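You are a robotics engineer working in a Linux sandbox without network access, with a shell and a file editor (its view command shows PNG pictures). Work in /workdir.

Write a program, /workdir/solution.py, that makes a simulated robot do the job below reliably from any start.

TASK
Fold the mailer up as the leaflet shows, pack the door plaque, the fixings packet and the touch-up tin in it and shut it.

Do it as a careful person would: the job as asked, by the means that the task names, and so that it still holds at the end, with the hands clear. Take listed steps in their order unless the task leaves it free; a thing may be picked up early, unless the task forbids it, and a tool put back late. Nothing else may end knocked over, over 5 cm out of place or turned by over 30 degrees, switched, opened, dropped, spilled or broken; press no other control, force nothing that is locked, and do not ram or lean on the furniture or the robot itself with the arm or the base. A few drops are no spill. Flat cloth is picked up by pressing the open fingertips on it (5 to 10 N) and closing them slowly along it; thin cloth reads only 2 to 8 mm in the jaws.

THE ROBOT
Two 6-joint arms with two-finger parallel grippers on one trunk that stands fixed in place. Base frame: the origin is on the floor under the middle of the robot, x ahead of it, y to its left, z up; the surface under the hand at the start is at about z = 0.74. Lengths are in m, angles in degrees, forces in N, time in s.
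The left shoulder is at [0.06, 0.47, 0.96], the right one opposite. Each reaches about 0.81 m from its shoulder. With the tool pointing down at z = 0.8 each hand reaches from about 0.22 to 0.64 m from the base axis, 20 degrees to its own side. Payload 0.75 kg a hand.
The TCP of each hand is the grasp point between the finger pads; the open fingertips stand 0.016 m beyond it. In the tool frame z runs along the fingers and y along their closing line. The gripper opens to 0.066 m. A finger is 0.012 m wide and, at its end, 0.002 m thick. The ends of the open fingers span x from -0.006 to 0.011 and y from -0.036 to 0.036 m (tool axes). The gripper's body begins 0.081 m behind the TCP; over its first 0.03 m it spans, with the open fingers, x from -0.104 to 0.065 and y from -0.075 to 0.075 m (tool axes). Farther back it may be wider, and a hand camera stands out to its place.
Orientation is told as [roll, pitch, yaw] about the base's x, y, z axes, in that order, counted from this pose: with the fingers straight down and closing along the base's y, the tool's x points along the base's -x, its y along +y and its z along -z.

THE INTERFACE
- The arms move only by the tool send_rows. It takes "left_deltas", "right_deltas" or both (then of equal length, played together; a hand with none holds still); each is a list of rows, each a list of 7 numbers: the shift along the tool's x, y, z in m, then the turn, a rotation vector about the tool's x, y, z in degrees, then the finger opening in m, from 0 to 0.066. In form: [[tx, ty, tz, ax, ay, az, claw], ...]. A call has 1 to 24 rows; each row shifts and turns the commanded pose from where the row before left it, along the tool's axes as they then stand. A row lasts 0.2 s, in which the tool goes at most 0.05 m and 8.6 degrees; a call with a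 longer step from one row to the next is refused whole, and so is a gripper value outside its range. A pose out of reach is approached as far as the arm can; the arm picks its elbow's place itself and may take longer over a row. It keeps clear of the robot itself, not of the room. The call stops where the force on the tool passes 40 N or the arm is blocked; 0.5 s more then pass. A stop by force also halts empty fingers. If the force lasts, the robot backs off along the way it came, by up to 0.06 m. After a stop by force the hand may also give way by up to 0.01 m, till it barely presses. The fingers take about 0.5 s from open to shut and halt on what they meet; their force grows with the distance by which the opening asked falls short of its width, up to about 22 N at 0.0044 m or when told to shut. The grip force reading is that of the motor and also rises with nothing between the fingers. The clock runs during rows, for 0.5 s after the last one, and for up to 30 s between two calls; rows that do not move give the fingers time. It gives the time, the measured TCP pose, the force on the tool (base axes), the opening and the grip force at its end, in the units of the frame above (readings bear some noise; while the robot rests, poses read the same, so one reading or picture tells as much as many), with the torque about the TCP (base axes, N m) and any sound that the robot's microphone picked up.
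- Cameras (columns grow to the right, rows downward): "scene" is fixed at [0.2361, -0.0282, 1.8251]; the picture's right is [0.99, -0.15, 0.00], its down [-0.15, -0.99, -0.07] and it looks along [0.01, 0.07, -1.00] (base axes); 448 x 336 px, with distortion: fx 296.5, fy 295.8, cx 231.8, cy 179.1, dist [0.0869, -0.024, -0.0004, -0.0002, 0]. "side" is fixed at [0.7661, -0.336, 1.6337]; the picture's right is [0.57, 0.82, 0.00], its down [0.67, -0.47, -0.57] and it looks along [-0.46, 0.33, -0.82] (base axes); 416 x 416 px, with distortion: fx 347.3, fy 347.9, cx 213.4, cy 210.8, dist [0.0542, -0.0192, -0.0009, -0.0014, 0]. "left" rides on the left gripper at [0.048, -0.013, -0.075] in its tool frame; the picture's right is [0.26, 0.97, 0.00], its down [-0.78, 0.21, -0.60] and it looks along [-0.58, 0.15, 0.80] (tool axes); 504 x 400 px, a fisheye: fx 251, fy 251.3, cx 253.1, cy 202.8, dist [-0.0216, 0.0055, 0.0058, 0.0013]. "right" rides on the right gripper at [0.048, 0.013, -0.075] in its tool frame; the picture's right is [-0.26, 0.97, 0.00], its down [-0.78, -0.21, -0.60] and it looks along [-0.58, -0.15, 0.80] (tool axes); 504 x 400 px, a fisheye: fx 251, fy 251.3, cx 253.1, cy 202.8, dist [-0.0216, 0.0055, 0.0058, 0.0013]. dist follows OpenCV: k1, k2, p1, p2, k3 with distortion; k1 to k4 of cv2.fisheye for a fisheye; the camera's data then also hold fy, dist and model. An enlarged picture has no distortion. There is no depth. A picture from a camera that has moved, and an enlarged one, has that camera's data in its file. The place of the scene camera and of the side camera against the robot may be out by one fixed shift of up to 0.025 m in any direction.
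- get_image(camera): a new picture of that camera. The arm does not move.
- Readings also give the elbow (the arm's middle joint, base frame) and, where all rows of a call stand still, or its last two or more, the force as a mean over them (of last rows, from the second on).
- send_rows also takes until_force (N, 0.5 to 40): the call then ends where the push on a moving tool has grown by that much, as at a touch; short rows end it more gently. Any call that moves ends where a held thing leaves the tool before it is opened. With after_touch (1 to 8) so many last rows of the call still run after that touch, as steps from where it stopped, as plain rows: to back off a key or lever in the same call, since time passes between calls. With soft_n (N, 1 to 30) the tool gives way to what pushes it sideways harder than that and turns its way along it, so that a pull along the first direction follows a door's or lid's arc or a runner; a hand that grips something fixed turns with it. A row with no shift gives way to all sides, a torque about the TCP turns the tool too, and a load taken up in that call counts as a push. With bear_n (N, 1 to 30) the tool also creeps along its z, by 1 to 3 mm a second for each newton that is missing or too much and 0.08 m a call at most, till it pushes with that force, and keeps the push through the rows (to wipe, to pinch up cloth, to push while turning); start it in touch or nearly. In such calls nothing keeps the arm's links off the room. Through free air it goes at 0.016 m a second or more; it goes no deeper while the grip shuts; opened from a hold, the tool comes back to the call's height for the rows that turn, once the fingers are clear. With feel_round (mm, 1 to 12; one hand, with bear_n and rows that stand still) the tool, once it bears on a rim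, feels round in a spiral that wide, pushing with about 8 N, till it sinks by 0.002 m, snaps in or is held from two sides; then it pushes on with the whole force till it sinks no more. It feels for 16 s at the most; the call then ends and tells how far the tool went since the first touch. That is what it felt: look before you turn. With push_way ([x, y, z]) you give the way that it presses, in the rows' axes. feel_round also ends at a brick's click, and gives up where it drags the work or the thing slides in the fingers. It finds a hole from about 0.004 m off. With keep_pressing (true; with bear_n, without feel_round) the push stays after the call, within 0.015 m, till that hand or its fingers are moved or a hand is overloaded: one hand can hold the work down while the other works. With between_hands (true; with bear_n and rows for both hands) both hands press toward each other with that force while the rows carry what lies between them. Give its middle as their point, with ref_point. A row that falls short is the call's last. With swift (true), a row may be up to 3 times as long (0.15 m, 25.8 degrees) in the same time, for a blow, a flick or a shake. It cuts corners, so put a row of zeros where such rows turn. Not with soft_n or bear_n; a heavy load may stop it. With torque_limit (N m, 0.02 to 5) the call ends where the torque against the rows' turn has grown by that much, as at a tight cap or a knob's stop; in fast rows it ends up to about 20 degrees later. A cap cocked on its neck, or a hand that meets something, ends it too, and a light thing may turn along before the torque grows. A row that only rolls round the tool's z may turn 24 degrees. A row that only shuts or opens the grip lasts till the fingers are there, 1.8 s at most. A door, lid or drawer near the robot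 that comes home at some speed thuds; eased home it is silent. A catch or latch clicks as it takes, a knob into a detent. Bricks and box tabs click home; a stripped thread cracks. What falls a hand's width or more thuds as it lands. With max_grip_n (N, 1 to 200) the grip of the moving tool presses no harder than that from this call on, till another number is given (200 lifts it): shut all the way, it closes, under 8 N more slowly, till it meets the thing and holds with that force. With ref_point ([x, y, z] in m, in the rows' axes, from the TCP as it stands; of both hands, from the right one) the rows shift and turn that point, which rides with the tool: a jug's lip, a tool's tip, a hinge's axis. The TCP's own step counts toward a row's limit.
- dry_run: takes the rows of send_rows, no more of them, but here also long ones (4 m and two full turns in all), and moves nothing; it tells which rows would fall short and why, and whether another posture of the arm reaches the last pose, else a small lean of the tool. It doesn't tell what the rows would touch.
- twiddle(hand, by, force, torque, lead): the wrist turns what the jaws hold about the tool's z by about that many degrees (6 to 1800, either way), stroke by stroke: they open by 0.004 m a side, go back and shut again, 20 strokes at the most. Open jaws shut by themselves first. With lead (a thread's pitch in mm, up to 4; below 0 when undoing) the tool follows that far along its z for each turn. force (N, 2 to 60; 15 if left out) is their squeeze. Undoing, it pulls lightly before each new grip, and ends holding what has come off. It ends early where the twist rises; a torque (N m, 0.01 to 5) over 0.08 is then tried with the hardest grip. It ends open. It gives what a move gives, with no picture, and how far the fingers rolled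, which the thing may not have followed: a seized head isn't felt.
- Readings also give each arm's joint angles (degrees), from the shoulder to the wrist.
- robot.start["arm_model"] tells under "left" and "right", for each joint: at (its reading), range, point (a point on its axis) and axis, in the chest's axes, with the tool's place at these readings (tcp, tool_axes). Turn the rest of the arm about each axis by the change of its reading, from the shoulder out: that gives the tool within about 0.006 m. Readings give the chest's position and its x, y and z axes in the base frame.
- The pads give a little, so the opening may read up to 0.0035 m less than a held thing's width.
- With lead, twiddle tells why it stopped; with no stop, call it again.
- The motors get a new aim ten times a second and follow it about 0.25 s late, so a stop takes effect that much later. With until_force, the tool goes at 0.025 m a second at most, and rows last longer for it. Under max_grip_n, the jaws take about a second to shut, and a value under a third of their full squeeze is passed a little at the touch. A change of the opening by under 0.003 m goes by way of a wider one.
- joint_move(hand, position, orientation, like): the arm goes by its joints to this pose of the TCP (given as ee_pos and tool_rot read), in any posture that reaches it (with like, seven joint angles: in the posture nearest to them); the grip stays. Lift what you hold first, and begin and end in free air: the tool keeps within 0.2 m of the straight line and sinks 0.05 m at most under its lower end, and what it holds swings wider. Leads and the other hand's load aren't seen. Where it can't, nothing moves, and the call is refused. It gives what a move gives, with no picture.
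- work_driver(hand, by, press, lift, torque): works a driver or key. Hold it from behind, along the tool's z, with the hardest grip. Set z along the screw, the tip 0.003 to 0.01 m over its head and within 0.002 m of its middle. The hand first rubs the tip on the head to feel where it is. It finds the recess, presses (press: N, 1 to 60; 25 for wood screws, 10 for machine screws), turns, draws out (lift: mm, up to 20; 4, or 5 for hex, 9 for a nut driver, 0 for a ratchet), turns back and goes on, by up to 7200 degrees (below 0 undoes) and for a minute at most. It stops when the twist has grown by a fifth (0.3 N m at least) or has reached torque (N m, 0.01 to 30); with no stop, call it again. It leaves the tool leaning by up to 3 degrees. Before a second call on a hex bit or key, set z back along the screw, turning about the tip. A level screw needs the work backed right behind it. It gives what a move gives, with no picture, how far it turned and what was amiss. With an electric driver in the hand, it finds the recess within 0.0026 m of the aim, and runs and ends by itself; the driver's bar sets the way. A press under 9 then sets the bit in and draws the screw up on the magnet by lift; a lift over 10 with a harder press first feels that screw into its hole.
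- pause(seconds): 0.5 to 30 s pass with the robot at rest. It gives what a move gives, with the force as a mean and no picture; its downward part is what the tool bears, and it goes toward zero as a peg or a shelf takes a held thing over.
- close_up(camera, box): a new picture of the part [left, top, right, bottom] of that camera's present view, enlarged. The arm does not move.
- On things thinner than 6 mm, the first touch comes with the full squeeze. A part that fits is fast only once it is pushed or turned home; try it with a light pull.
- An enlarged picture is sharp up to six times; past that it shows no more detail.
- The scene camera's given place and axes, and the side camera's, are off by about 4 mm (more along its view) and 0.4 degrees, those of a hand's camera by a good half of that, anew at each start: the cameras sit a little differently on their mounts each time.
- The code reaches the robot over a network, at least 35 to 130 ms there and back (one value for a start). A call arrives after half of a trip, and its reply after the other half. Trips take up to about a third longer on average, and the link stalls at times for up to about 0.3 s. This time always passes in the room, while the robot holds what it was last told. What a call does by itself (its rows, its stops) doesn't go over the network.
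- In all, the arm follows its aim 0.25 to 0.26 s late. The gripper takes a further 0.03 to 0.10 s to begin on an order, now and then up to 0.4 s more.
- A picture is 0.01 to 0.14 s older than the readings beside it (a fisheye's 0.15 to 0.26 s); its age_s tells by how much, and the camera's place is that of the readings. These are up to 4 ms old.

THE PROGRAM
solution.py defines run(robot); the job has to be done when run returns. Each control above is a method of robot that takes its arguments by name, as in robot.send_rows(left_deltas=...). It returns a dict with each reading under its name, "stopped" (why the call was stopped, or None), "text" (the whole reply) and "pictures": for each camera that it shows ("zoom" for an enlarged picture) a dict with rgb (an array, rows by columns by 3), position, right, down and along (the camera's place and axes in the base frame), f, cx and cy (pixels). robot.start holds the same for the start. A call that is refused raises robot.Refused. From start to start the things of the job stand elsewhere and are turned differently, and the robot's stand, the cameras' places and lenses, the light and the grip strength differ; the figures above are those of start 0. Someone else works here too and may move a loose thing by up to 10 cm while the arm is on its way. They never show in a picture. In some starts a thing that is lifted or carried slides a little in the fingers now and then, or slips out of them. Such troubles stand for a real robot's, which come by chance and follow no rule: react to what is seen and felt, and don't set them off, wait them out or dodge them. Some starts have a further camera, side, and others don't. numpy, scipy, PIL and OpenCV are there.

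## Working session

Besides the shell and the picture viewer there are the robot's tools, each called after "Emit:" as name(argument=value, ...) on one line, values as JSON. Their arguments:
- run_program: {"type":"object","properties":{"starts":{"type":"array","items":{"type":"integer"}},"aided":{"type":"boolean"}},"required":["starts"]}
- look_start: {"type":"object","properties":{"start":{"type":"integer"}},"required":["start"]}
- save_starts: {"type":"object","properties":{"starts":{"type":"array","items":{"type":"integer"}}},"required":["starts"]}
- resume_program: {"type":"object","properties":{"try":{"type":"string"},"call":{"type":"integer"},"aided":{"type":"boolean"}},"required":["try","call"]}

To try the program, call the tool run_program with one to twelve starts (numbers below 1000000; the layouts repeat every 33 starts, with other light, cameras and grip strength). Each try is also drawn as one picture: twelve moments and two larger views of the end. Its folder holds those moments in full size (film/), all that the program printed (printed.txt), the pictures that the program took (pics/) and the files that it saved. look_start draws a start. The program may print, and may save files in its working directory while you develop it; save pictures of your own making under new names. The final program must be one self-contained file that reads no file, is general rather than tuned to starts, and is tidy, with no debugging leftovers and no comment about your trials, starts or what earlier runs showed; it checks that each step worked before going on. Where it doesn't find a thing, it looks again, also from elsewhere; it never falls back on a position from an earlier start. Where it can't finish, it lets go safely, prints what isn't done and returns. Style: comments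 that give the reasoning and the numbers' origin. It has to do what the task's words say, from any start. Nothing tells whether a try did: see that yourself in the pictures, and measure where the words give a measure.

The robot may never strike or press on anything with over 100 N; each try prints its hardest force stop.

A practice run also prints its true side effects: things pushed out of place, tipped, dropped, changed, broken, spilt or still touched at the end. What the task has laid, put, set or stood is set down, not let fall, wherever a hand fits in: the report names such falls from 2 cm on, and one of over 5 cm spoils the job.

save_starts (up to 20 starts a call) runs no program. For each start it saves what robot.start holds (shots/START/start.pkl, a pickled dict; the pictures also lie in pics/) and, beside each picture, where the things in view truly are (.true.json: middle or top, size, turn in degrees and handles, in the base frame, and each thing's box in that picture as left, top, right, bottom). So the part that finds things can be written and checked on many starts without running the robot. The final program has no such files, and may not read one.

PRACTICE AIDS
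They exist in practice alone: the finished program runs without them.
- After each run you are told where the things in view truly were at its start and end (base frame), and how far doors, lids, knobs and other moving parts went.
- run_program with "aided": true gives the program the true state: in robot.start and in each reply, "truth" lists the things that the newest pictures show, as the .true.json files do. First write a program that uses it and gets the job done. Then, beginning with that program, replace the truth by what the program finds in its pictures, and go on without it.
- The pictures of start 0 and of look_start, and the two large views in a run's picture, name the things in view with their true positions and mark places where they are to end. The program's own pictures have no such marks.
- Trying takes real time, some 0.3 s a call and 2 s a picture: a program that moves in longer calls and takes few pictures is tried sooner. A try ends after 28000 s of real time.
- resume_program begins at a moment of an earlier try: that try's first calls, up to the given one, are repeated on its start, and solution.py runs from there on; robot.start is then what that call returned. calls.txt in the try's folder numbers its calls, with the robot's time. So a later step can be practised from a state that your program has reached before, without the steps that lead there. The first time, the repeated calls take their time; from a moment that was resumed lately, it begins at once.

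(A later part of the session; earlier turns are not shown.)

```bash
cd /workdir; cat tools/looks.py; python3 tools/looks.py 1 1 runs/111_start69/look051.pkl runs/111_start81/look052.pkl runs/111_start79/look054.pkl; cat src/p2_sight.py
```

```text
import sys,glob,pickle; sys.path.insert(0,'/workdir')
from dv import *
def draw(c,place,angles,col=(0,255,0),im=None):
    im=c['rgb'].copy() if im is None else im; pl=folded(angles); n,l,o=visible_edges(place.local(c['position']),pl)
    for u in project(c,place.point(on_panels(n,l,pl))): cv2.circle(im,tuple(np.round(np.clip(u,-9,999)).astype(int).tolist()),1,col,-1)
    return im
def show(fs,out,sc=.8,model=True):
    rows=[]
    for f in fs:
        d=pickle.load(open(f,'rb')); ims=[]
        for n,c in d['pics']:
            c=unpack_cam(c); im=draw(c,d['place'],d['angles']) if model else c['rgb'].copy()
            cv2.putText(im,f[5:-4],(3,14),0,.5,(255,0,0)); ims.append(cv2.resize(im,(int(504*sc),int(400*sc)),interpolation=cv2.INTER_AREA))
        while len(ims)<3: ims.append(0*ims[0])
        rows.append(np.hstack(ims[:3]))
    cv2.imwrite(out,np.vstack(rows)[...,::-1])
if __name__=='__main__': show(sys.argv[3:],'view/a.png',float(sys.argv[1]),int(sys.argv[2]))


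# ------------------------------------------------------------------------------ the mailer's model

class Panel:
    """A stiff piece of the 3 mm card, drawn as it lies in the flat blank."""

    def __init__(self, parent, pivot, axis, outline):
        self.parent, self.pivot, self.axis = parent, np.array([*pivot, 0.0]), np.array([*axis, 0.0])
        outline = np.array(outline, np.float32)
        outline = outline if cv2.contourArea(outline, True) > 0 else outline[::-1].copy()
        self.corner = outline.min(0) - 2
        self.mask = np.zeros(np.ceil(outline.max(0) + 2 - self.corner).astype(int)[::-1], np.uint8)
        cv2.fillPoly(self.mask, [np.round(outline - self.corner).astype(np.int32)], 1)
        self.outline, self.points, self.normals = [], [], []
        for a, b in zip(outline, np.roll(outline, -1, 0)):
            d, length = b - a, np.linalg.norm(b - a)
            self.outline += [[*(a + d * t), 0] for t in np.arange(0, 1, 1 / np.ceil(length / 30))]
            for t in (np.arange(length // 6) + 0.5) / max(length // 6, 1):
                self.points.append([*(a + d * t), 0])
                self.normals.append([d[1] / length, -d[0] / length, 0])
        self.outline, self.points, self.normals = map(np.array, (self.outline, self.points, self.normals))

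    def covers(self, points):
        i = np.round(points[:, :2] - self.corner).astype(int)
        i = np.clip(i, 0, np.array(self.mask.shape[::-1]) - 1)
        return self.mask[i[:, 1], i[:, 0]] > 0


def make_panels():
    """The blank's panels, measured in enlarged pictures. A hinge's angle is 0 when flat and grows inward."""
    def both(half):
        return half + [(-x, y) for x, y in half[::-1]]

    notch = [(11 * cos(a), -118.7 + 11 * sin(a)) for a in (67, 45, 22, 0)]
    tuck = [(77, 223.6)] + [(55 + 22 * cos(a), 260 + 22 * sin(a)) for a in (0, 22, 45, 67, 90)]
    panels = {
        "floor": Panel(None, (0, 0), (0, 0), both([(93.3, -54), (93.3, 54)])),
        "front": Panel("floor", (0, -54), (-1, 0), both(notch + [(89.9, -118.7), (89.9, -54)])),
        "back": Panel("floor", (0, 54), (1, 0), both([(89.9, 54), (89.9, 118.9)])),
        "lid": Panel("back", (0, 118.9), (1, 0), both([(82, 118.9), (82, 223.6)])),
        "tuck": Panel("lid", (0, 223.6), (1, 0), both(tuck)),
    }
    ear = [(89.9, 57.2), (135.5, 57.2), (139, 61), (139, 100.4), (114.5, 114.7), (89.9, 116)]
    inner = [(165.2, -50), (226.8, -48), (226.8, -39), (230.2, -36.5), (230.2, -20), (226.8, -17.5)]
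    wing = [(82, 122), (90, 122.3), (96.5, 124.8), (109.3, 132.6), (118.6, 141), (128.3, 152.5),
            (137.3, 165.4), (137.3, 196.5), (82, 217)]
    for h, s in SIDE.items():
        for name, parent, outline in (
                ("outer", "floor", [(93.3, -54), (98, -55), (158.3, -55), (158.3, 55), (98, 55), (93.3, 54)]),
                ("top", f"{h} outer", [(158.3, -50.5), (165.2, -50.5), (165.2, 50.5), (158.3, 50.5)]),
                ("inner", f"{h} top", inner + [(x, -y) for x, y in inner[::-1]]),
                ("back ear", "back", ear),
                ("front ear", "front", [(x, -y) for x, y in ear]),
                ("wing", "lid", wing)):
            panels[f"{h} {name}"] = Panel(parent, (s * outline[0][0], 0), (0, -s), [(s * x, y) for x, y in outline])
    for panel in panels.values():       # a cut edge has no card next to it in the blank
        beyond = panel.points + 1.5 * panel.normals
        panel.cut = ~np.any([other.covers(beyond) for other in panels.values() if other is not panel], 0)
    return panels


PANELS = make_panels()


def folded(angles):
    """For each panel the turn and shift that take it from the flat blank to its place."""
    placed = {"floor": (np.eye(3), np.array([0, 0, 1.5]))}
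    for name, panel in PANELS.items():
        if panel.parent:
            R, t = placed[panel.parent]
            Q = turn(panel.axis, angles.get(name, 0.0))
            placed[name] = (R @ Q, R @ (panel.pivot - Q @ panel.pivot) + t)
    return placed


def outlines(placed):
    return [PANELS[name].outline @ R.T + t for name, (R, t) in placed.items()]


def hits(eye, points, placed):
    """Distance from the eye to the first card on the ray through each point."""
    rays = (points - eye) / np.linalg.norm(points - eye, axis=1, keepdims=True)
    first = np.full(len(points), np.inf)
    for name, (R, t) in placed.items():
        e, d = (eye - t) @ R, rays @ R
        s = np.clip(-e[2] / (d[:, 2] + 1e-9), -1, 5000)
        first = np.where((s > 0) & PANELS[name].covers(e + d * s[:, None]), np.minimum(first, s), first)
    return first


def visible_edges(eye, placed):
    """Where the white of the card ends, as seen from `eye`: panel names, points, directions away from the white.

    It ends at the outline against the table, and on both sides of a cut edge, which is dark.
    """
    names, local, outward, world, beyond, rim, far = [], [], [], [], [], [], []
    for name, (R, t) in placed.items():
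        panel, e = PANELS[name], (eye - t) @ R
        rays = (e - panel.points) / np.linalg.norm(e - panel.points, axis=1, keepdims=True)
        shows_rim = panel.cut & (np.sum(rays * panel.normals, 1) > 0.25)
        for is_far, keep in ((False, np.abs(rays[:, 2]) > 0.08), (True, shows_rim)):
            lift = (-1.5 if is_far else 1.5) * np.sign(e[2]) * EZ
            p = panel.points[keep] + lift
            away = np.tile(-lift / 1.5, (len(p), 1)) if is_far else panel.normals[keep]
            names += [name] * len(p)
            far += [is_far] * len(p)
            local.append(p)
            outward.append(away)
            rim.append(shows_rim[keep])
            world.append(p @ R.T + t)
            beyond.append((p + 3 * panel.normals[keep] + 2 * lift * is_far) @ R.T + t)
    local, outward, world, beyond = map(np.vstack, (local, outward, world, beyond))
    names, far, rim = np.array(names), np.array(far), np.concatenate(rim)
    distance = np.linalg.norm(world - eye, axis=1)
    on_card = np.isfinite(hits(eye, beyond, placed))
    keep = (hits(eye, world, placed) > distance - 5) & np.where(far, on_card, rim | ~on_card)
    return names[keep], local[keep], outward[keep]


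def on_panels(names, local, placed):
    index = {name: i for i, name in enumerate(placed)}
    i = [index[name] for name in names]
    R, t = (np.array(part)[i] for part in zip(*placed.values()))
    return np.einsum("nij,nj->ni", R, local) + t


# ----------------------------------------------------------------------------- fitting to pictures

def sample(image, uv):
    """The image at pixels (rows of them); NaN outside."""
    return cv2.remap(image, uv.astype(np.float32), None, cv2.INTER_LINEAR,
                     borderMode=cv2.BORDER_CONSTANT, borderValue=float("nan"))


def fill(cam, polygons, shape, scale=1.0):
    """Mask of polygons in the base frame, in a picture shrunk by `scale`."""
    mask = np.zeros(shape[:2], np.uint8)
    uv = np.clip((project(cam, np.vstack(polygons)) + 0.5) * scale - 0.5, -2000, 2000)
    for part in np.split(np.round(uv * 8).astype(np.int32), np.cumsum([len(p) for p in polygons])[:-1]):
        cv2.fillPoly(mask, [part], 1, shift=3)
    return mask


def gauss_newton(residuals, x, spread, scale, rounds=3):
    """Robust least squares with a prior of x = 0 +- spread. Gives x, the residuals and their information on x."""
    for _ in range(rounds):
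        r = residuals(x)
        J = np.stack([(residuals(x + d) - r) / d.sum() for d in np.diag(spread * 1e-3)], 1)
        w = 1 / (1 + (r / scale) ** 2) ** 2
        H = J.T @ (J * w[:, None])
        x = x - np.linalg.solve(H + np.diag(spread**-2), J.T @ (w * r) + x / spread**2)
    return x, residuals(x), H


def climb(score, x, spread, sizes=(1.5, 0.75, 0.35)):
    """Raise a score that has no gradient by trying ever smaller steps along each unknown."""
    best = score(x)
    for size in sizes:
        for _ in range(4):
            before = best
            for d in np.diag(spread * size):
                for trial in (x + d, x - d):
                    value = score(trial)
                    if value > best:
                        best, x = value, trial
                        break
            if best == before:
                break
    return x, best


class View:
    """A picture sorted into card (+1), table and other coloured things (-1) and the dark robot (0)."""

    SHRINK = 0.5

    def __init__(self, cam, place, angles, doubt, white=None):
        self.cam, self.doubt = cam, np.repeat(doubt, 3)     # how far the camera may be turned and shifted
        rgb = cv2.GaussianBlur(cam["rgb"].astype(np.float32), (0, 0), 0.7) + 4
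        if white is None:       # the brightest part of where the mailer is expected tells what white looks like
            near = fill(cam, [place.point(p) for p in outlines(folded(angles))], rgb.shape) > 0
            near = near if near.sum() > 500 else np.ones_like(near)
            low = rgb.min(2)
            white = np.median(rgb[near & (low >= 0.85 * np.percentile(low[near], 97))], 0)
        self.white, self.colour = white, rgb / white
        self.light, high = self.colour.min(2), self.colour.max(2)
        tint = 1 - self.light / high
        self.card = ((tint < 0.24) & (self.light > 0.45)).astype(np.float32) - ((tint > 0.3) & (high > 0.2))
        self.small = cv2.resize(self.card, None, fx=self.SHRINK, fy=self.SHRINK, interpolation=cv2.INTER_AREA)
        dark = ((self.light < 0.4) & (tint < 0.3) | (high < 0.15)).astype(np.uint8)
        self.hidden = cv2.dilate(cv2.morphologyEx(dark, cv2.MORPH_OPEN, np.ones((7, 7))), np.ones((5, 5))).astype(np.float32)

    def overlap(self, cam, polygons):
        return float(np.sum(self.small * fill(cam, polygons, self.small.shape, self.SHRINK)))

    def match(self, cam, place, placed, radius):
        """Pair the model's visible edge points with the nearest strong end of white, up to `radius` px off."""
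        names, local, outward = visible_edges(place.local(cam["position"]), placed)
        along = np.cross(outward, EZ)
        edge_on = np.abs(outward[:, 2]) > 0.5
        for name in set(names[edge_on]):
            panel, these = PANELS[name], edge_on & (names == name)
            nearest = np.linalg.norm(local[these, None, :2] - panel.points[:, :2], axis=2).argmin(1)
            along[these] = np.cross(panel.normals[nearest], EZ)
        points = place.point(on_panels(names, local, placed))
        uv = project(cam, points)
        tangent, away = (project(cam, place.point(on_panels(names, local + d, placed))) - uv for d in (along, outward))
        normal = tangent[:, ::-1] * [1, -1] / (np.linalg.norm(tangent, axis=1, keepdims=True) + 1e-9)
        normal *= np.sign(np.sum(normal * away, 1))[:, None]
        d = np.arange(-radius - 2, radius + 2.1, 0.5)
        line = uv[:, None] + d[:, None] * normal[:, None]
        light = sample(self.light, line)
        drop = np.nan_to_num((light[:, :-4] - light[:, 4:]) * (light[:, :-4] > 0.45) * (sample(self.hidden, line)[:, 4:] == 0))
        d, i = d[2:-2], np.arange(len(uv))
        j = np.clip(np.argmax(drop * np.exp(-0.5 * (d / radius) ** 2), 1), 1, len(d) - 2)
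        a, b, c = drop[i, j - 1], drop[i, j], drop[i, j + 1]
        offset = d[j] + 0.5 * np.clip(0.5 * (a - c) / np.minimum(a - 2 * b + c, -1e-6), -1, 1)
        in_view = (sample(self.hidden, uv[:, None])[:, 0] == 0) & ((points - cam["position"]) @ cam["along"] > 0.02)
        ok = in_view & (b > 0.1)
        return names[ok], local[ok], (uv + offset[:, None] * normal)[ok], normal[ok], names[in_view]


def fit_edges(views, state, x, spread, radii):
    """Fit the unknowns x to the edges; state(x) gives the cameras, the mailer's place and its angles.

    Gives x, the information on it, and for each view the panels of the points that fit and of all in view.
    """
    for radius in radii:
        cams, place, angles = state(x)
        pairs = [view.match(cam, place, folded(angles), radius) for view, cam in zip(views, cams)]

        def residuals(x):
            cams, place, angles = state(x)
            placed = folded(angles)
            return np.concatenate([np.sum((project(cam, place.point(on_panels(names, local, placed))) - uv) * normal, 1)
                                   for cam, (names, local, uv, normal, _) in zip(cams, pairs)])

        x, r, H = gauss_newton(residuals, x, spread, max(0.8, radius / 4), rounds=2)
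    good = np.split(np.abs(r) < 1.2, np.cumsum([len(p[0]) for p in pairs])[:-1])
    return x, H, [(p[0][g], p[4]) for p, g in zip(pairs, good)]


def search(view, place, angles, reach, degrees):
    """The place within `reach` and `degrees` where the model covers the most card; for a camera above."""
    cam, polygons, best = view.cam, outlines(folded(angles)), (-np.inf, place)
    uv = project(cam, place.origin + [[0, 0, 0], [0.01, 0, 0], [0, 0.01, 0]]) * View.SHRINK
    to_table = np.linalg.inv((uv[1:] - uv[0]).T / 0.01)
    n = int(reach / np.linalg.norm(to_table[:, 0]))
    shifts = np.stack(np.meshgrid(*[np.arange(-n, n + 1)] * 2), -1) @ to_table.T
    padded = np.pad(view.small, n)
    for yaw in place.yaw + np.radians(np.arange(-degrees, degrees + 1, 4)):
        turned = Place(*place.xyr[:2], yaw)
        mask = fill(cam, [turned.point(p) for p in polygons], view.small.shape, View.SHRINK)
        score = cv2.matchTemplate(padded, mask.astype(np.float32), cv2.TM_CCORR)
        score[np.linalg.norm(shifts, axis=2) > reach] = -np.inf
        i = np.unravel_index(score.argmax(), score.shape)
        if score[i] > best[0]:
            best = (score[i], Place(*(place.xyr[:2] + shifts[i]), yaw))
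    return best[1]


def edge_score(views, cams, place, angles):
    """How many of the model's edge points lie on an edge in the pictures, less the 3 in 10 that chance gives."""
    placed, total = folded(angles), 0.0
    for view, cam in zip(views, cams):
        names, local, uv, normal, in_view = view.match(cam, place, placed, 3)
        miss = np.sum((project(cam, place.point(on_panels(names, local, placed))) - uv) * normal, 1)
        total += np.sum(np.exp(-miss**2 / 4)) - 0.3 * len(in_view)
    return total


# The share of the first camera's edge points that fit tells whether the mailer was found; the score, of all
# cameras and less what chance gives, tells which of several fits is the best.
Fit = namedtuple("Fit", "place angles share score")


def track(views, place, angles, doubts, loose, sought=None):
    """Fit the mailer's place (in doubt by `loose` m) and its angles (by 2.5 degrees, unless `doubts` says more)."""
    hinges, angles = list(angles), dict(angles)
    n = 3 + len(hinges)
    spread = np.concatenate([[loose, loose, loose / 0.15], [doubts.get(k, 2.5) for k in hinges]] + [v.doubt for v in views])

    def mailer(x):
        return Place(*(place.xyr + x[:3])), {k: angles[k] + d for k, d in zip(hinges, x[3:])}

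    def state(x):
        return ([nudged(v.cam, x[n + 6 * i:n + 6 * i + 6]) for i, v in enumerate(views)], *mailer(x))

    def overlap(x):
        at, bent = mailer(x)
        polygons = [at.point(p) for p in outlines(folded(bent))]
        return sum(v.overlap(v.cam, polygons) for v in views) - 12 * np.sum((x / spread[:n]) ** 2)

    x = np.r_[climb(overlap, np.zeros(n), spread[:n])[0], np.zeros(6 * len(views))]
    x = fit_edges(views, state, x, spread, (8, 6, 4, 3))[0]
    if sought:      # a fold that failed is far from its expected angle, where no fit would find it: try them all
        cams, at, bent = state(x)
        offsets = np.arange(-24 - angles[sought], 40, 3)
        scores = [edge_score(views, cams, at, dict(bent, **{sought: angles[sought] + d})) for d in offsets]
        angles[sought] += offsets[np.argmax(scores + 4 * np.exp(-(offsets / doubts[sought] / 2) ** 2))]
        x[3 + hinges.index(sought)] = 0
    x, _, seen = fit_edges(views, state, x, spread, (3, 2))
    return Fit(*mailer(x), len(seen[0][0]) / max(len(seen[0][1]), 60), sum(len(good) - 0.3 * len(in_view) for good, in_view in seen))


# ------------------------------------------------------------------------------------ calibration

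def locate_camera(view, blank, about):
    """The true pose of a camera from its view of the flat blank: a nudge about `about`, and the information on it."""
    spread, polygons = view.doubt, [blank.point(p) for p in outlines(folded({}))]
    x = climb(lambda x: view.overlap(nudged(view.cam, x, about), polygons) - 30 * np.sum((x / spread) ** 2),
              np.zeros(6), spread, (0.8, 0.4, 0.2, 0.1))[0]
    x, H, [(good, in_view)] = fit_edges([view], lambda x: ([nudged(view.cam, x, about)], blank, {}), x, spread, (14, 10, 7, 5, 3, 2))
    return (x, H) if len(good) > max(50, 0.6 * len(in_view)) else None


def locate_mount(mounted, opening):
    """How a hand's camera sits on its mount, from the outline of the open fingers: a nudge and the information on it."""
    points, along = [], []
    near, far = np.array([7.74, 0, 16.3]), np.array([-1.69, 0, 16.3])      # corners of a finger's end, in mm
    for s in (1, -1):
        for p, q, ts in ((near, far, np.linspace(0.2, 0.8, 6)),
                         (far, np.array([-17.95, 4.27, -30]), np.linspace(0.06, 0.8, 10)),
                         (np.array([14.47, 14.4, -15]), near + [0, 2.14, 0], np.linspace(0.2, 0.92, 10))):
            points += [((p + (q - p) * t) / 1000 + [0, opening / 2, 0]) * [1, s, 1] for t in ts]
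            along += [unit(q - p) * [s, 1, s]] * len(ts)
    points, along, x = np.array(points), np.array(along), np.zeros(6)
    red = cv2.GaussianBlur(np.minimum(mounted["rgb"][..., 0], 150).astype(np.float32), (0, 0), 0.6)
    for radius in (20, 12, 8, 5, 3, 2, 2):
        uv = project(nudged(mounted, x), points)
        tangent = project(nudged(mounted, x), points + along * 1e-4) - uv
        normal = tangent[:, ::-1] * [-1, 1] / np.linalg.norm(tangent, axis=1, keepdims=True)
        d = np.arange(-radius - 1.5, radius + 1.6, 0.25)
        profile = sample(red, uv[:, None] + d[:, None] * normal[:, None])
        rise = profile[:, 12:] - profile[:, :-12]
        target, ok = uv + d[6:-6][rise.argmax(1)][:, None] * normal, rise.max(1) > 15
        x, _, H = gauss_newton(lambda x: np.sum((project(nudged(mounted, x), points) - target) * normal, 1)[ok],
                               x, 3 * Arm.SPREAD[11:], max(0.5, radius / 5))
    return x, H


def weights(H, turn_floor, shift_floor):
    """A matrix that whitens the error of a nudge; the floors stand for what no picture can resolve."""
    C = np.linalg.inv(H + np.eye(6)) + np.diag(np.repeat([turn_floor, shift_floor], 3) ** 2)
    return np.linalg.cholesky(np.linalg.inv(C)).T


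# One hand picture of the blank: the joints, the camera in the tool's frame, where it was found to be
# in the blank's own frame (in m), the TCP there, and the weights of that finding.
Sighting = namedtuple("Sighting", "q mounted found about weights")


def fit_arms(arms, sightings, mounts, blank):
    """Fit both arms' errors and the blank's place to the sightings. Gives that place."""
    def axes(cam):
        return np.stack([cam["right"], cam["down"], cam["along"]], 1)

    def misfits(x):
        at = Place(*x[-3:])
        for h, errors in zip(HANDS, np.split(x[:-3], 2)):
            for s in sightings[h]:
                cam = carried(arms[h].camera(s.mounted, s.q, errors), at.R.T, -at.R.T @ at.origin)
                Q = axes(s.found) @ axes(cam).T
                yield s.weights @ np.r_[blank.R @ rotvec(Q), blank.R @ (s.found["position"] - s.about - Q @ (cam["position"] - s.about))]

    def residuals(x):
        out = [(x[-3:] - blank.xyr) / [0.015, 0.015, 0.008]]        # what the fixed camera may be off by
        for h, errors in zip(HANDS, np.split(x[:-3], 2)):
            out += [errors / Arm.SPREAD, mounts[h][1] @ (errors[11:] - mounts[h][0])]
        return np.concatenate(out + [r / (1 + r @ r / 25) ** 0.4 for r in misfits(x)])

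    x = np.concatenate([arms[h].errors for h in HANDS] + [blank.xyr])
    x = least_squares(residuals, x, x_scale=np.r_[Arm.SPREAD, Arm.SPREAD, 0.01, 0.01, 0.01], max_nfev=25).x
    for h, errors in zip(HANDS, np.split(x[:-3], 2)):
        arms[h].errors = errors
    return Place(*x[-3:])
```

View /workdir/view/a.png

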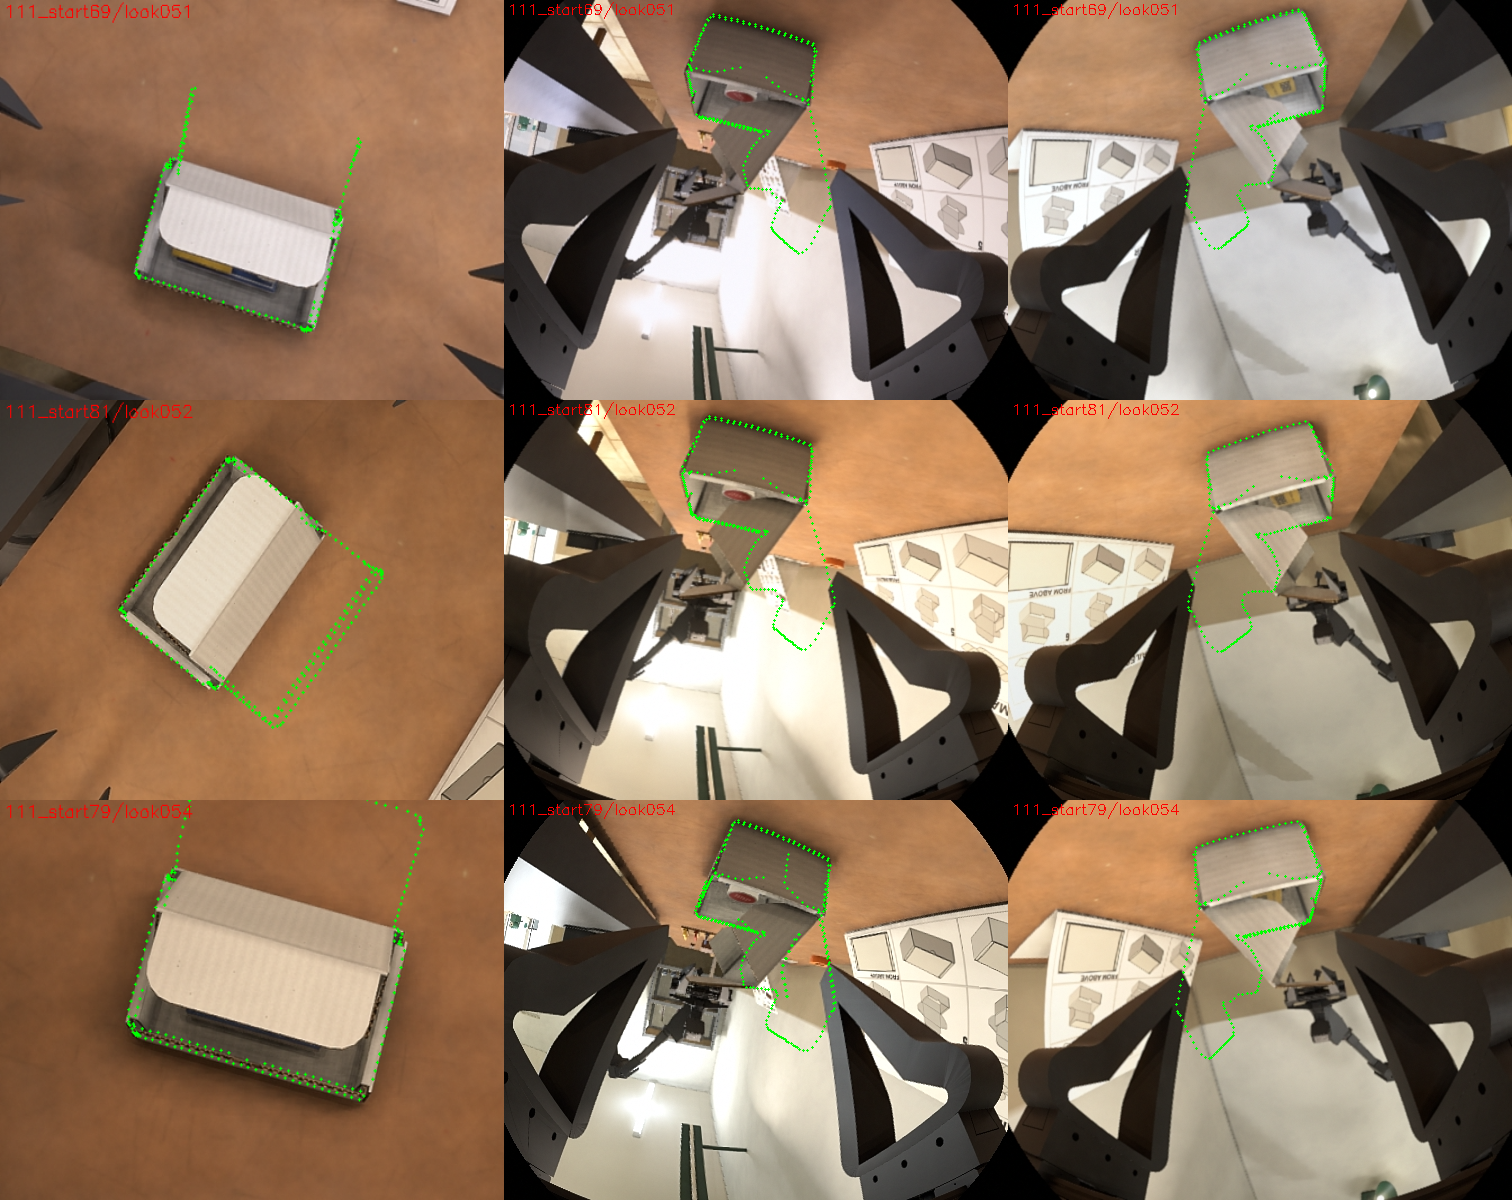

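```bash
cd /workdir; cat /tmp/f2.py; for s in 67 70 84 85 72 82 68; do echo "--- $s"; grep -E "^#.*(crease_front|raise_front|fold_ear|hook_side|roll_side|click_side)" runs/111_start$s/log.txt | head -9| sed -E 's/ sh0.*//' | cut -c1-150 ; done
```

```text
import sys; sys.path.insert(0,'/workdir')
from dv import *
for r in sorted(glob.glob('runs/110_*'))+sorted(glob.glob('runs/105_*')):
    o=''
    for f in sorted(glob.glob(r+'/look*.pkl')):
        d=pickle.load(open(f,'rb')); w=d['where'].split(':')[0]
        if w in 'fold_ear hook_side roll_side click_side'.split() and 'right back ear' not in d['prior'][1]:
            o+=f" {w[:5]}:{d['prior'][1].get('front',0):.1f}[{d['now'].get('front',np.nan):.1f},{d['now'].get('left front ear',np.nan):.0f}]"
    print(r[5:],o)
--- 67
#16 crease_front:1550 186s moved[0,-2,-1] err[0.7 0.3 0. ] TILT1 back=54(+2) front=28(-2)
#17 raise_front:1567 209s moved[1,2,0] err[-0.5 -0.6  0. ] back=89(-1) Lfe=-13(+0) Rfe=-13(-1)
#18 fold_ear:1590 218s moved[1,0,1] err[ 0.4 -0.2  0. ] Lfe=92(-1)
#19 fold_ear:1599 232s moved[0,-2,1] err[-0.4 -0.4  0. ] Lfe=91(-0)
#20 fold_ear:1599 253s moved[0,-1,1] err[ 0.3  0.1 -0.1] Lbe=89(-0)
#21 hook_side:1622 263s moved[4,-2,2] err[ 0.2  0.2 -0. ] Li=7(-0) Lt=7(-1) back=84(+1) lid=-2(-2) Lo=7(+1)
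#22 roll_side:1633 271s moved[0,-4,2] err[ 0.5  0.8 -0.1] Li=114(-6) Lo=90(+2) Lt=53(+18)
#23 click_side:1645 275s moved[-4,5,-3] err[ 0.4 -1.1  0.1] Li=123(-16) Lt=54(+16)
#24 click_side:1645 292s moved[0,7,-2] err[-0.  -1.3  0.4] Li=121(-14) Lt=59(+11)
--- 70
#17 crease_front:1550 194s moved[0,1,-1] err[ 0.4 -0.4 -0.3] back=56(+2) front=29(-1)
#18 raise_front:1567 218s moved[1,6,-1] err[ 0.3 -1.2 -0.2] back=91(-0) Lfe=-14(+4) Rfe=-14(-1)
#19 fold_ear:1590 230s moved[1,-2,2] err[ 0.2 -0.2 -0.2] Lfe=90(-1)
#20 fold_ear:1599 244s moved[0,0,0] err[ 0.4 -1.2 -0.1] Lfe=94(+1)
#21 fold_ear:1599 267s moved[0,1,0] err[ 0.4 -0.9 -0.2] Lbe=87(+0)
#22 hook_side:1622 278s moved[2,-2,1] err[ 0.5 -0.7 -0.2] TILT1 Li=6(-0) Lt=6(-0) Lo=8(+1)
#23 roll_side:1633 288s moved[-3,3,-1] err[ 0.6 -0.5 -0.4] Li=122(-13) Lt=49(+23) Lo=90(+3)
#24 click_side:1645 292s moved[-1,1,0] err[ 0.2 -0.3 -0.2] Li=122(-14) Lt=58(+14)
#25 click_side:1645 306s moved[-1,0,0] err[ 0.2 -0.6 -0.2] Li=120(-12) Lt=60(+13)
--- 84
#21 crease_front:1550 207s moved[1,-3,0] err[ 0.7 -0.5 -0.1] back=55(+1) front=30(-1)
#22 raise_front:1567 231s moved[2,4,-1] err[ 0.1 -1.1 -0.2] back=89(+0) Lfe=-11(-4) Rfe=-11(-4)
--- 85
#17 crease_front:1550 164s moved[1,0,-1] err[ 0.2 -1.3 -0.1] back=56(+2) front=29(-1)
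--- 72
#16 crease_front:1550 158s moved[3,-1,-1] err[ 0.2 -0.2 -0.1] back=53(+1) front=28(-1)
#17 raise_front:1567 182s moved[1,5,-1] err[-0.4 -1.   0. ] back=87(-0) Lfe=-12(+0) Rfe=-12(-1)
#18 fold_ear:1590 193s moved[1,0,1] err[ 0.3 -0.8 -0.1] Lfe=93(-1)
#19 fold_ear:1599 207s moved[1,0,1] err[-0.1 -1.  -0. ] Lfe=92(+0)
#20 fold_ear:1599 228s moved[1,0,0] err[ 0.1 -0.4 -0. ] Lbe=89(-1)
#21 hook_side:1622 238s moved[3,0,1] err[ 0.  -0.8 -0. ] Li=6(-0) Lt=6(-0) Lo=9(+0)
#22 roll_side:1633 246s moved[-2,3,-1] err[ 0.3 -0.8 -0. ] Li=96(+12) Lo=89(+1) Lt=76(-3)
#23 click_side:1645 250s moved[-3,5,-3] err[ 0.6 -0.8  0.1] Li=96(+12)
#24 click_side:1656 255s moved[0,0,0] err[-0.  -0.3 -0.3] Li=98(+0) Lt=82(+1)
--- 82
#15 crease_front:1550 162s moved[-2,-3,-2] err[ 1.1 -0.2 -0. ] back=54(+2) front=28(-1)
#16 raise_front:1567 186s moved[1,7,-2] err[ 0.4 -0.7 -0.1] back=89(-1) Lfe=-12(+0) Rfe=-12(-0)
#17 fold_ear:1590 194s moved[0,0,1] err[ 1.1 -0.1 -0.1] Lfe=97(-1)
#18 fold_ear:1599 208s moved[0,-2,1] err[ 0.8 -0.7 -0.1] Lfe=93(-1)
#19 fold_ear:1599 229s moved[-1,0,0] err[ 1.2 -0.2 -0. ] Lbe=91(-0)
#20 hook_side:1622 239s moved[3,-3,2] err[ 0.7  0.2 -0.2] TILT1 Li=7(-1) Lt=8(-1) back=85(+1) lid=-8(-2) Lo=7(+1)
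#21 roll_side:1633 246s moved[-3,3,-1] err[ 1.2 -0.3  0.1] TILT2 Li=98(+11) Lo=89(+0) Lt=74(+0)
#22 click_side:1645 250s moved[-2,1,-1] err[ 0.7  0.4 -0.1] 
#23 click_side:1656 255s moved[-1,0,0] err[ 0.6  0.4 -0.2] Li=100(-2)
--- 68
#17 crease_front:1550 183s moved[1,-3,0] err[ 0.6  0.  -0.2] TILT1 back=56(+2) front=29(-2)
#18 raise_front:1567 207s moved[1,4,0] err[ 0.2 -0.9 -0.1] back=91(+0) Lfe=-13(+1) Rfe=-13(-1)
#19 fold_ear:1590 217s moved[0,0,1] err[ 0.7 -0.2 -0. ] Lfe=95(-1)
#20 fold_ear:1599 232s moved[0,-1,1] err[ 0.5 -1.  -0.1] Lfe=91(-0)
#21 fold_ear:1599 254s moved[0,0,1] err[ 0.6 -0.7 -0. ] Lbe=91(-0)
#22 hook_side:1622 264s moved[4,-4,2] err[ 0.3 -0.6  0. ] TILT1 Li=6(-1) Lt=6(-1) Lo=8(+1)
#23 roll_side:1633 272s moved[-2,2,-1] err[ 0.4 -0.4 -0. ] TILT1 Li=106(+1) Lo=90(+3) Lt=66(+1)
#24 click_side:1645 276s moved[-1,2,-1] err[ 0.8 -0.4 -0. ] 
#25 click_side:1656 284s moved[-1,1,0] err[ 0.5 -0.2  0. ] Li=104(-5) Lt=76(+7)
```

```bash
cd /workdir; for s in 84 85 67 72 68; do echo "--- $s"; grep -E "^ +(>> )?raise_front" runs/111_start$s/log.txt | sed -E 's/raise_front//; s/ (Rw|Lw|Rbe|Lbe|lid|tuck)=[-0-9.]+//g' | cut -c1-200 ; done
```

```text
--- 84
    :1559 210s L[ 26.2 -87.5  27.3] e[1,-1,2] g66.0 F[3,2,5] R[74.3 86.5 49. ] e[2,2,-2] g2.6 F[-3,6,16] front=29.8 Rfe=0.3 back=54.3 Lfe=0.1  [390,8]-97.0
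    :1560 216s L[22.   3.2 36. ] e[-3,-3,1] g30.6 F[-2,-8,22] R[79.2 92.3 47.9] e[7,8,-3] g3.1 F[2,6,16] front=144 back=53.4 Rfe=-12.8 Lfe=-12.7  [397,5]-99.0
    :1561 220s L[21.7  4.8 32.9] e[-3,-1,-2] g29.8 F[-1,-5,17] R[79.2 92.3 47.8] e[7,8,-3] g3.1 F[2,7,17] front=148.7 back=53.2 Rfe=-27.8 Lfe=-27.8  [397,5]-99.0
    :1562 221s L[20.5 -3.5 45.6] e[-4,3,-3] g30.4 F[-5,-4,-6] R[79.2 92.3 47.8] e[7,8,-3] g3.1 F[1,5,16] front=128.3 back=53 Rfe=-10.9 Lfe=-10.9  [397,5]-99.0
    :1563 225s L[22.5 -3.9 47.6] e[-2,3,-1] g30.4 F[1,-1,-5] R[78.6 56.5 58.8] e[4,4,1] g2.2 F[2,1,29] front=129.6 back=88.8 Rfe=-10.9 Lfe=-10.9  [393,5]-98.0
    :1565 227s L[  4.8 -54.7 108.3] e[0,-3,-1] g29.9 F[14,9,-6] R[78.4 56.6 58.7] e[3,4,1] g2.2 F[2,1,28] front=85.4 back=88.6 Rfe=-10.9 Lfe=-10.9  [393,5]-98.0
    :1566 231s L[-188.4  -92.5   84.4] e[4,-3,3] g39.8 F[2,3,4] R[78.4 56.6 58.7] e[3,4,1] g2.2 F[2,0,30] back=88.6 Lfe=-10.9 Rfe=-10.9  [393,5]-98.0
--- 85
    :1559 168s L[ 21.4 -86.7  18.6] e[-3,0,-6] g66.1 F[4,3,5] R[75.6 85.6 47.8] e[2,3,-3] g3.1 F[-2,6,14] front=29.4 Rfe=-0.2 back=55 Lfe=0.3  [393,11]-98.0
   >> :1560 172.8 ['stopped in row 23 (left hand): the force on the tool passed its limit at 53 N (the readings are from after the']
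    :1560 173s L[24.5  0.8 42.6] e[0,-5,7] g32.6 F[-5,-2,3] R[83.6 96.3 47.8] e[10,14,-3] g3.1 F[0,3,1] front=142.4 back=55.4 Rfe=-13.1 Lfe=-13.1  [406,4]-100.0
   >> :1560 174.0 ['stopped in row 1 (left hand): the force on the tool passed its limit at 40 N (the readings are from after the ']
    :1560 174s L[25.1  3.3 42.1] e[0,-3,7] g34.0 F[-2,0,1] R[84.  98.  48.5] e[11,15,-3] g3.0 F[-1,3,1] front=142.6 back=56.4 Rfe=-14.7 Lfe=-14.7  [409,4]-100.0
--- 67
    :1559 189s L[ 25.8 -87.8  23.6] e[1,-1,0] g66.1 F[3,1,5] R[75.4 86.5 47.3] e[2,4,-4] g3.1 F[-5,9,17] front=28.5 Rfe=0.2 back=54.1 Lfe=0.2  [394,11]-98.0
    :1560 194s L[21.9  1.9 36.5] e[-3,-4,1] g31.2 F[-5,-10,23] R[78.1 89.7 46.5] e[4,7,-5] g3.3 F[-1,8,17] front=144.7 back=53.4 Rfe=-13.9 Lfe=-13.9  [397,8]-99.0
    :1561 199s L[21.8  3.8 33.4] e[-3,-2,-2] g30.0 F[-4,-8,18] R[78.1 89.7 46.5] e[4,7,-5] g3.3 F[-1,7,15] front=149.7 back=53.1 Rfe=-31.4 Lfe=-31.4  [397,8]-99.0
    :1562 200s L[18.1 -3.8 44.8] e[-7,3,-4] g30.7 F[-1,-2,-8] R[78.1 89.7 46.5] e[4,7,-5] g3.3 F[-1,7,14] front=131.8 back=52.9 Rfe=-12.7 Lfe=-12.7  [397,8]-99.0
    :1563 203s L[18.8 -3.5 47.1] e[-6,3,-2] g30.7 F[2,0,-6] R[77.7 56.7 57.6] e[3,4,0] g2.4 F[5,0,30] front=130.2 back=88.8 Rfe=-12.7 Lfe=-12.7  [397,8]-99.0
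    :1565 206s L[  3.2 -54.6 111.4] e[-2,-3,2] g30.2 F[14,10,-6] R[77.6 56.7 57.6] e[3,4,0] g2.4 F[5,-1,30] front=85.9 back=88.7 Rfe=-12.7 Lfe=-12.7  [397,8]-99.0
    :1566 209s L[-189.9  -90.6   84.7] e[2,-1,3] g40.2 F[1,2,4] R[77.4 56.5 57.5] e[2,4,0] g2.5 F[4,-1,29] back=88.7 Lfe=-12.7 Rfe=-12.7  [396,8]-98.0
--- 72
    :1559 162s L[ 23.2 -89.3  23.4] e[-2,-2,0] g65.5 F[-1,0,5] R[73.7 89.6 48.8] e[3,6,-2] g3.0 F[-1,4,14] front=28.5 Rfe=0 back=52.6 Lfe=0.5  [396,3]-97.0
    :1560 167s L[21.   3.2 35.6] e[-4,-3,0] g30.9 F[-4,-10,26] R[78.9 95.1 47.1] e[8,12,-4] g3.1 F[2,5,14] front=144.4 back=51.4 Rfe=-13.3 Lfe=-13.3  [405,2]-100.0
    :1561 172s L[20.9  4.9 32.2] e[-4,-1,-3] g30.1 F[-3,-7,18] R[78.7 95.2 47.1] e[8,12,-4] g3.2 F[1,6,14] front=149.4 back=51.1 Rfe=-30.3 Lfe=-30.3  [405,2]-100.0
    :1562 173s L[18.9 -3.2 45.1] e[-6,3,-4] g30.5 F[-3,-4,-6] R[78.7 95.1 47. ] e[8,12,-4] g3.2 F[2,4,14] front=129.7 back=50.9 Rfe=-12.3 Lfe=-12.3  [405,2]-100.0
    :1563 176s L[20.1 -3.7 46.7] e[-5,3,-2] g30.5 F[-1,-3,-6] R[76.6 58.7 60.5] e[2,6,3] g2.6 F[-2,3,25] front=130.1 back=87 Rfe=-12.3 Lfe=-12.3  [401,2]-99.0
    :1565 178s L[  5.2 -50.2 111.8] e[0,1,2] g30.0 F[15,10,-5] R[76.6 58.7 60.5] e[2,6,3] g2.6 F[-2,2,25] front=85.8 back=86.9 Rfe=-12.3 Lfe=-12.3  [401,2]-99.0
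    :1566 182s L[-191.9  -88.2   82.9] e[0,1,2] g39.9 F[2,3,5] R[76.6 58.6 60.4] e[2,6,3] g2.6 F[-2,1,24] back=86.9 Lfe=-12.3 Rfe=-12.3  [401,1]-99.0
--- 68
    :1559 186s L[ 23.9 -83.9  24.8] e[-1,3,0] g65.6 F[2,0,5] R[75.  86.  47.8] e[2,2,-3] g2.6 F[-1,5,15] front=29.4 Rfe=0.3 back=55.8 Lfe=0.2 t1 [393,8]-97.0
    :1560 191s L[21.9  4.  36. ] e[-3,-2,1] g30.2 F[-4,-10,22] R[78.1 90.1 47.1] e[5,6,-4] g2.7 F[1,4,14] front=144.7 back=55.4 Rfe=-14 Lfe=-14  [398,6]-99.0
    :1561 196s L[21.8  5.6 33. ] e[-3,0,-2] g29.6 F[-1,-7,17] R[78.1 90.1 47.1] e[5,6,-4] g2.7 F[2,5,15] front=149.6 back=55.2 Rfe=-31.2 Lfe=-31.2  [398,6]-99.0
    :1562 197s L[18.6 -1.2 44.2] e[-6,5,-5] g29.9 F[0,0,-7] R[78.1 90.1 47.1] e[5,6,-4] g2.7 F[1,5,15] front=133.5 back=55 Rfe=-12.8 Lfe=-12.8  [398,6]-99.0
    :1563 200s L[19.3 -1.8 45.3] e[-6,5,-4] g30.1 F[2,0,-6] R[78.  56.4 57.2] e[3,4,0] g2.3 F[1,4,25] front=132.5 back=90.8 Rfe=-12.8 Lfe=-12.8  [397,6]-98.0
    :1565 203s L[  5.2 -51.4 109.4] e[0,0,0] g29.6 F[15,9,-6] R[78.  56.4 57.2] e[3,4,0] g2.3 F[1,4,25] front=86 back=90.7 Rfe=-12.8 Lfe=-12.8  [397,6]-98.0
    :1566 207s L[-189.5  -86.6   84.8] e[3,3,3] g39.8 F[1,2,5] R[78.  56.3 57.2] e[3,4,0] g2.0 F[1,3,24] back=90.8 Lfe=-12.8 Rfe=-12.8  [397,6]-98.0
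```

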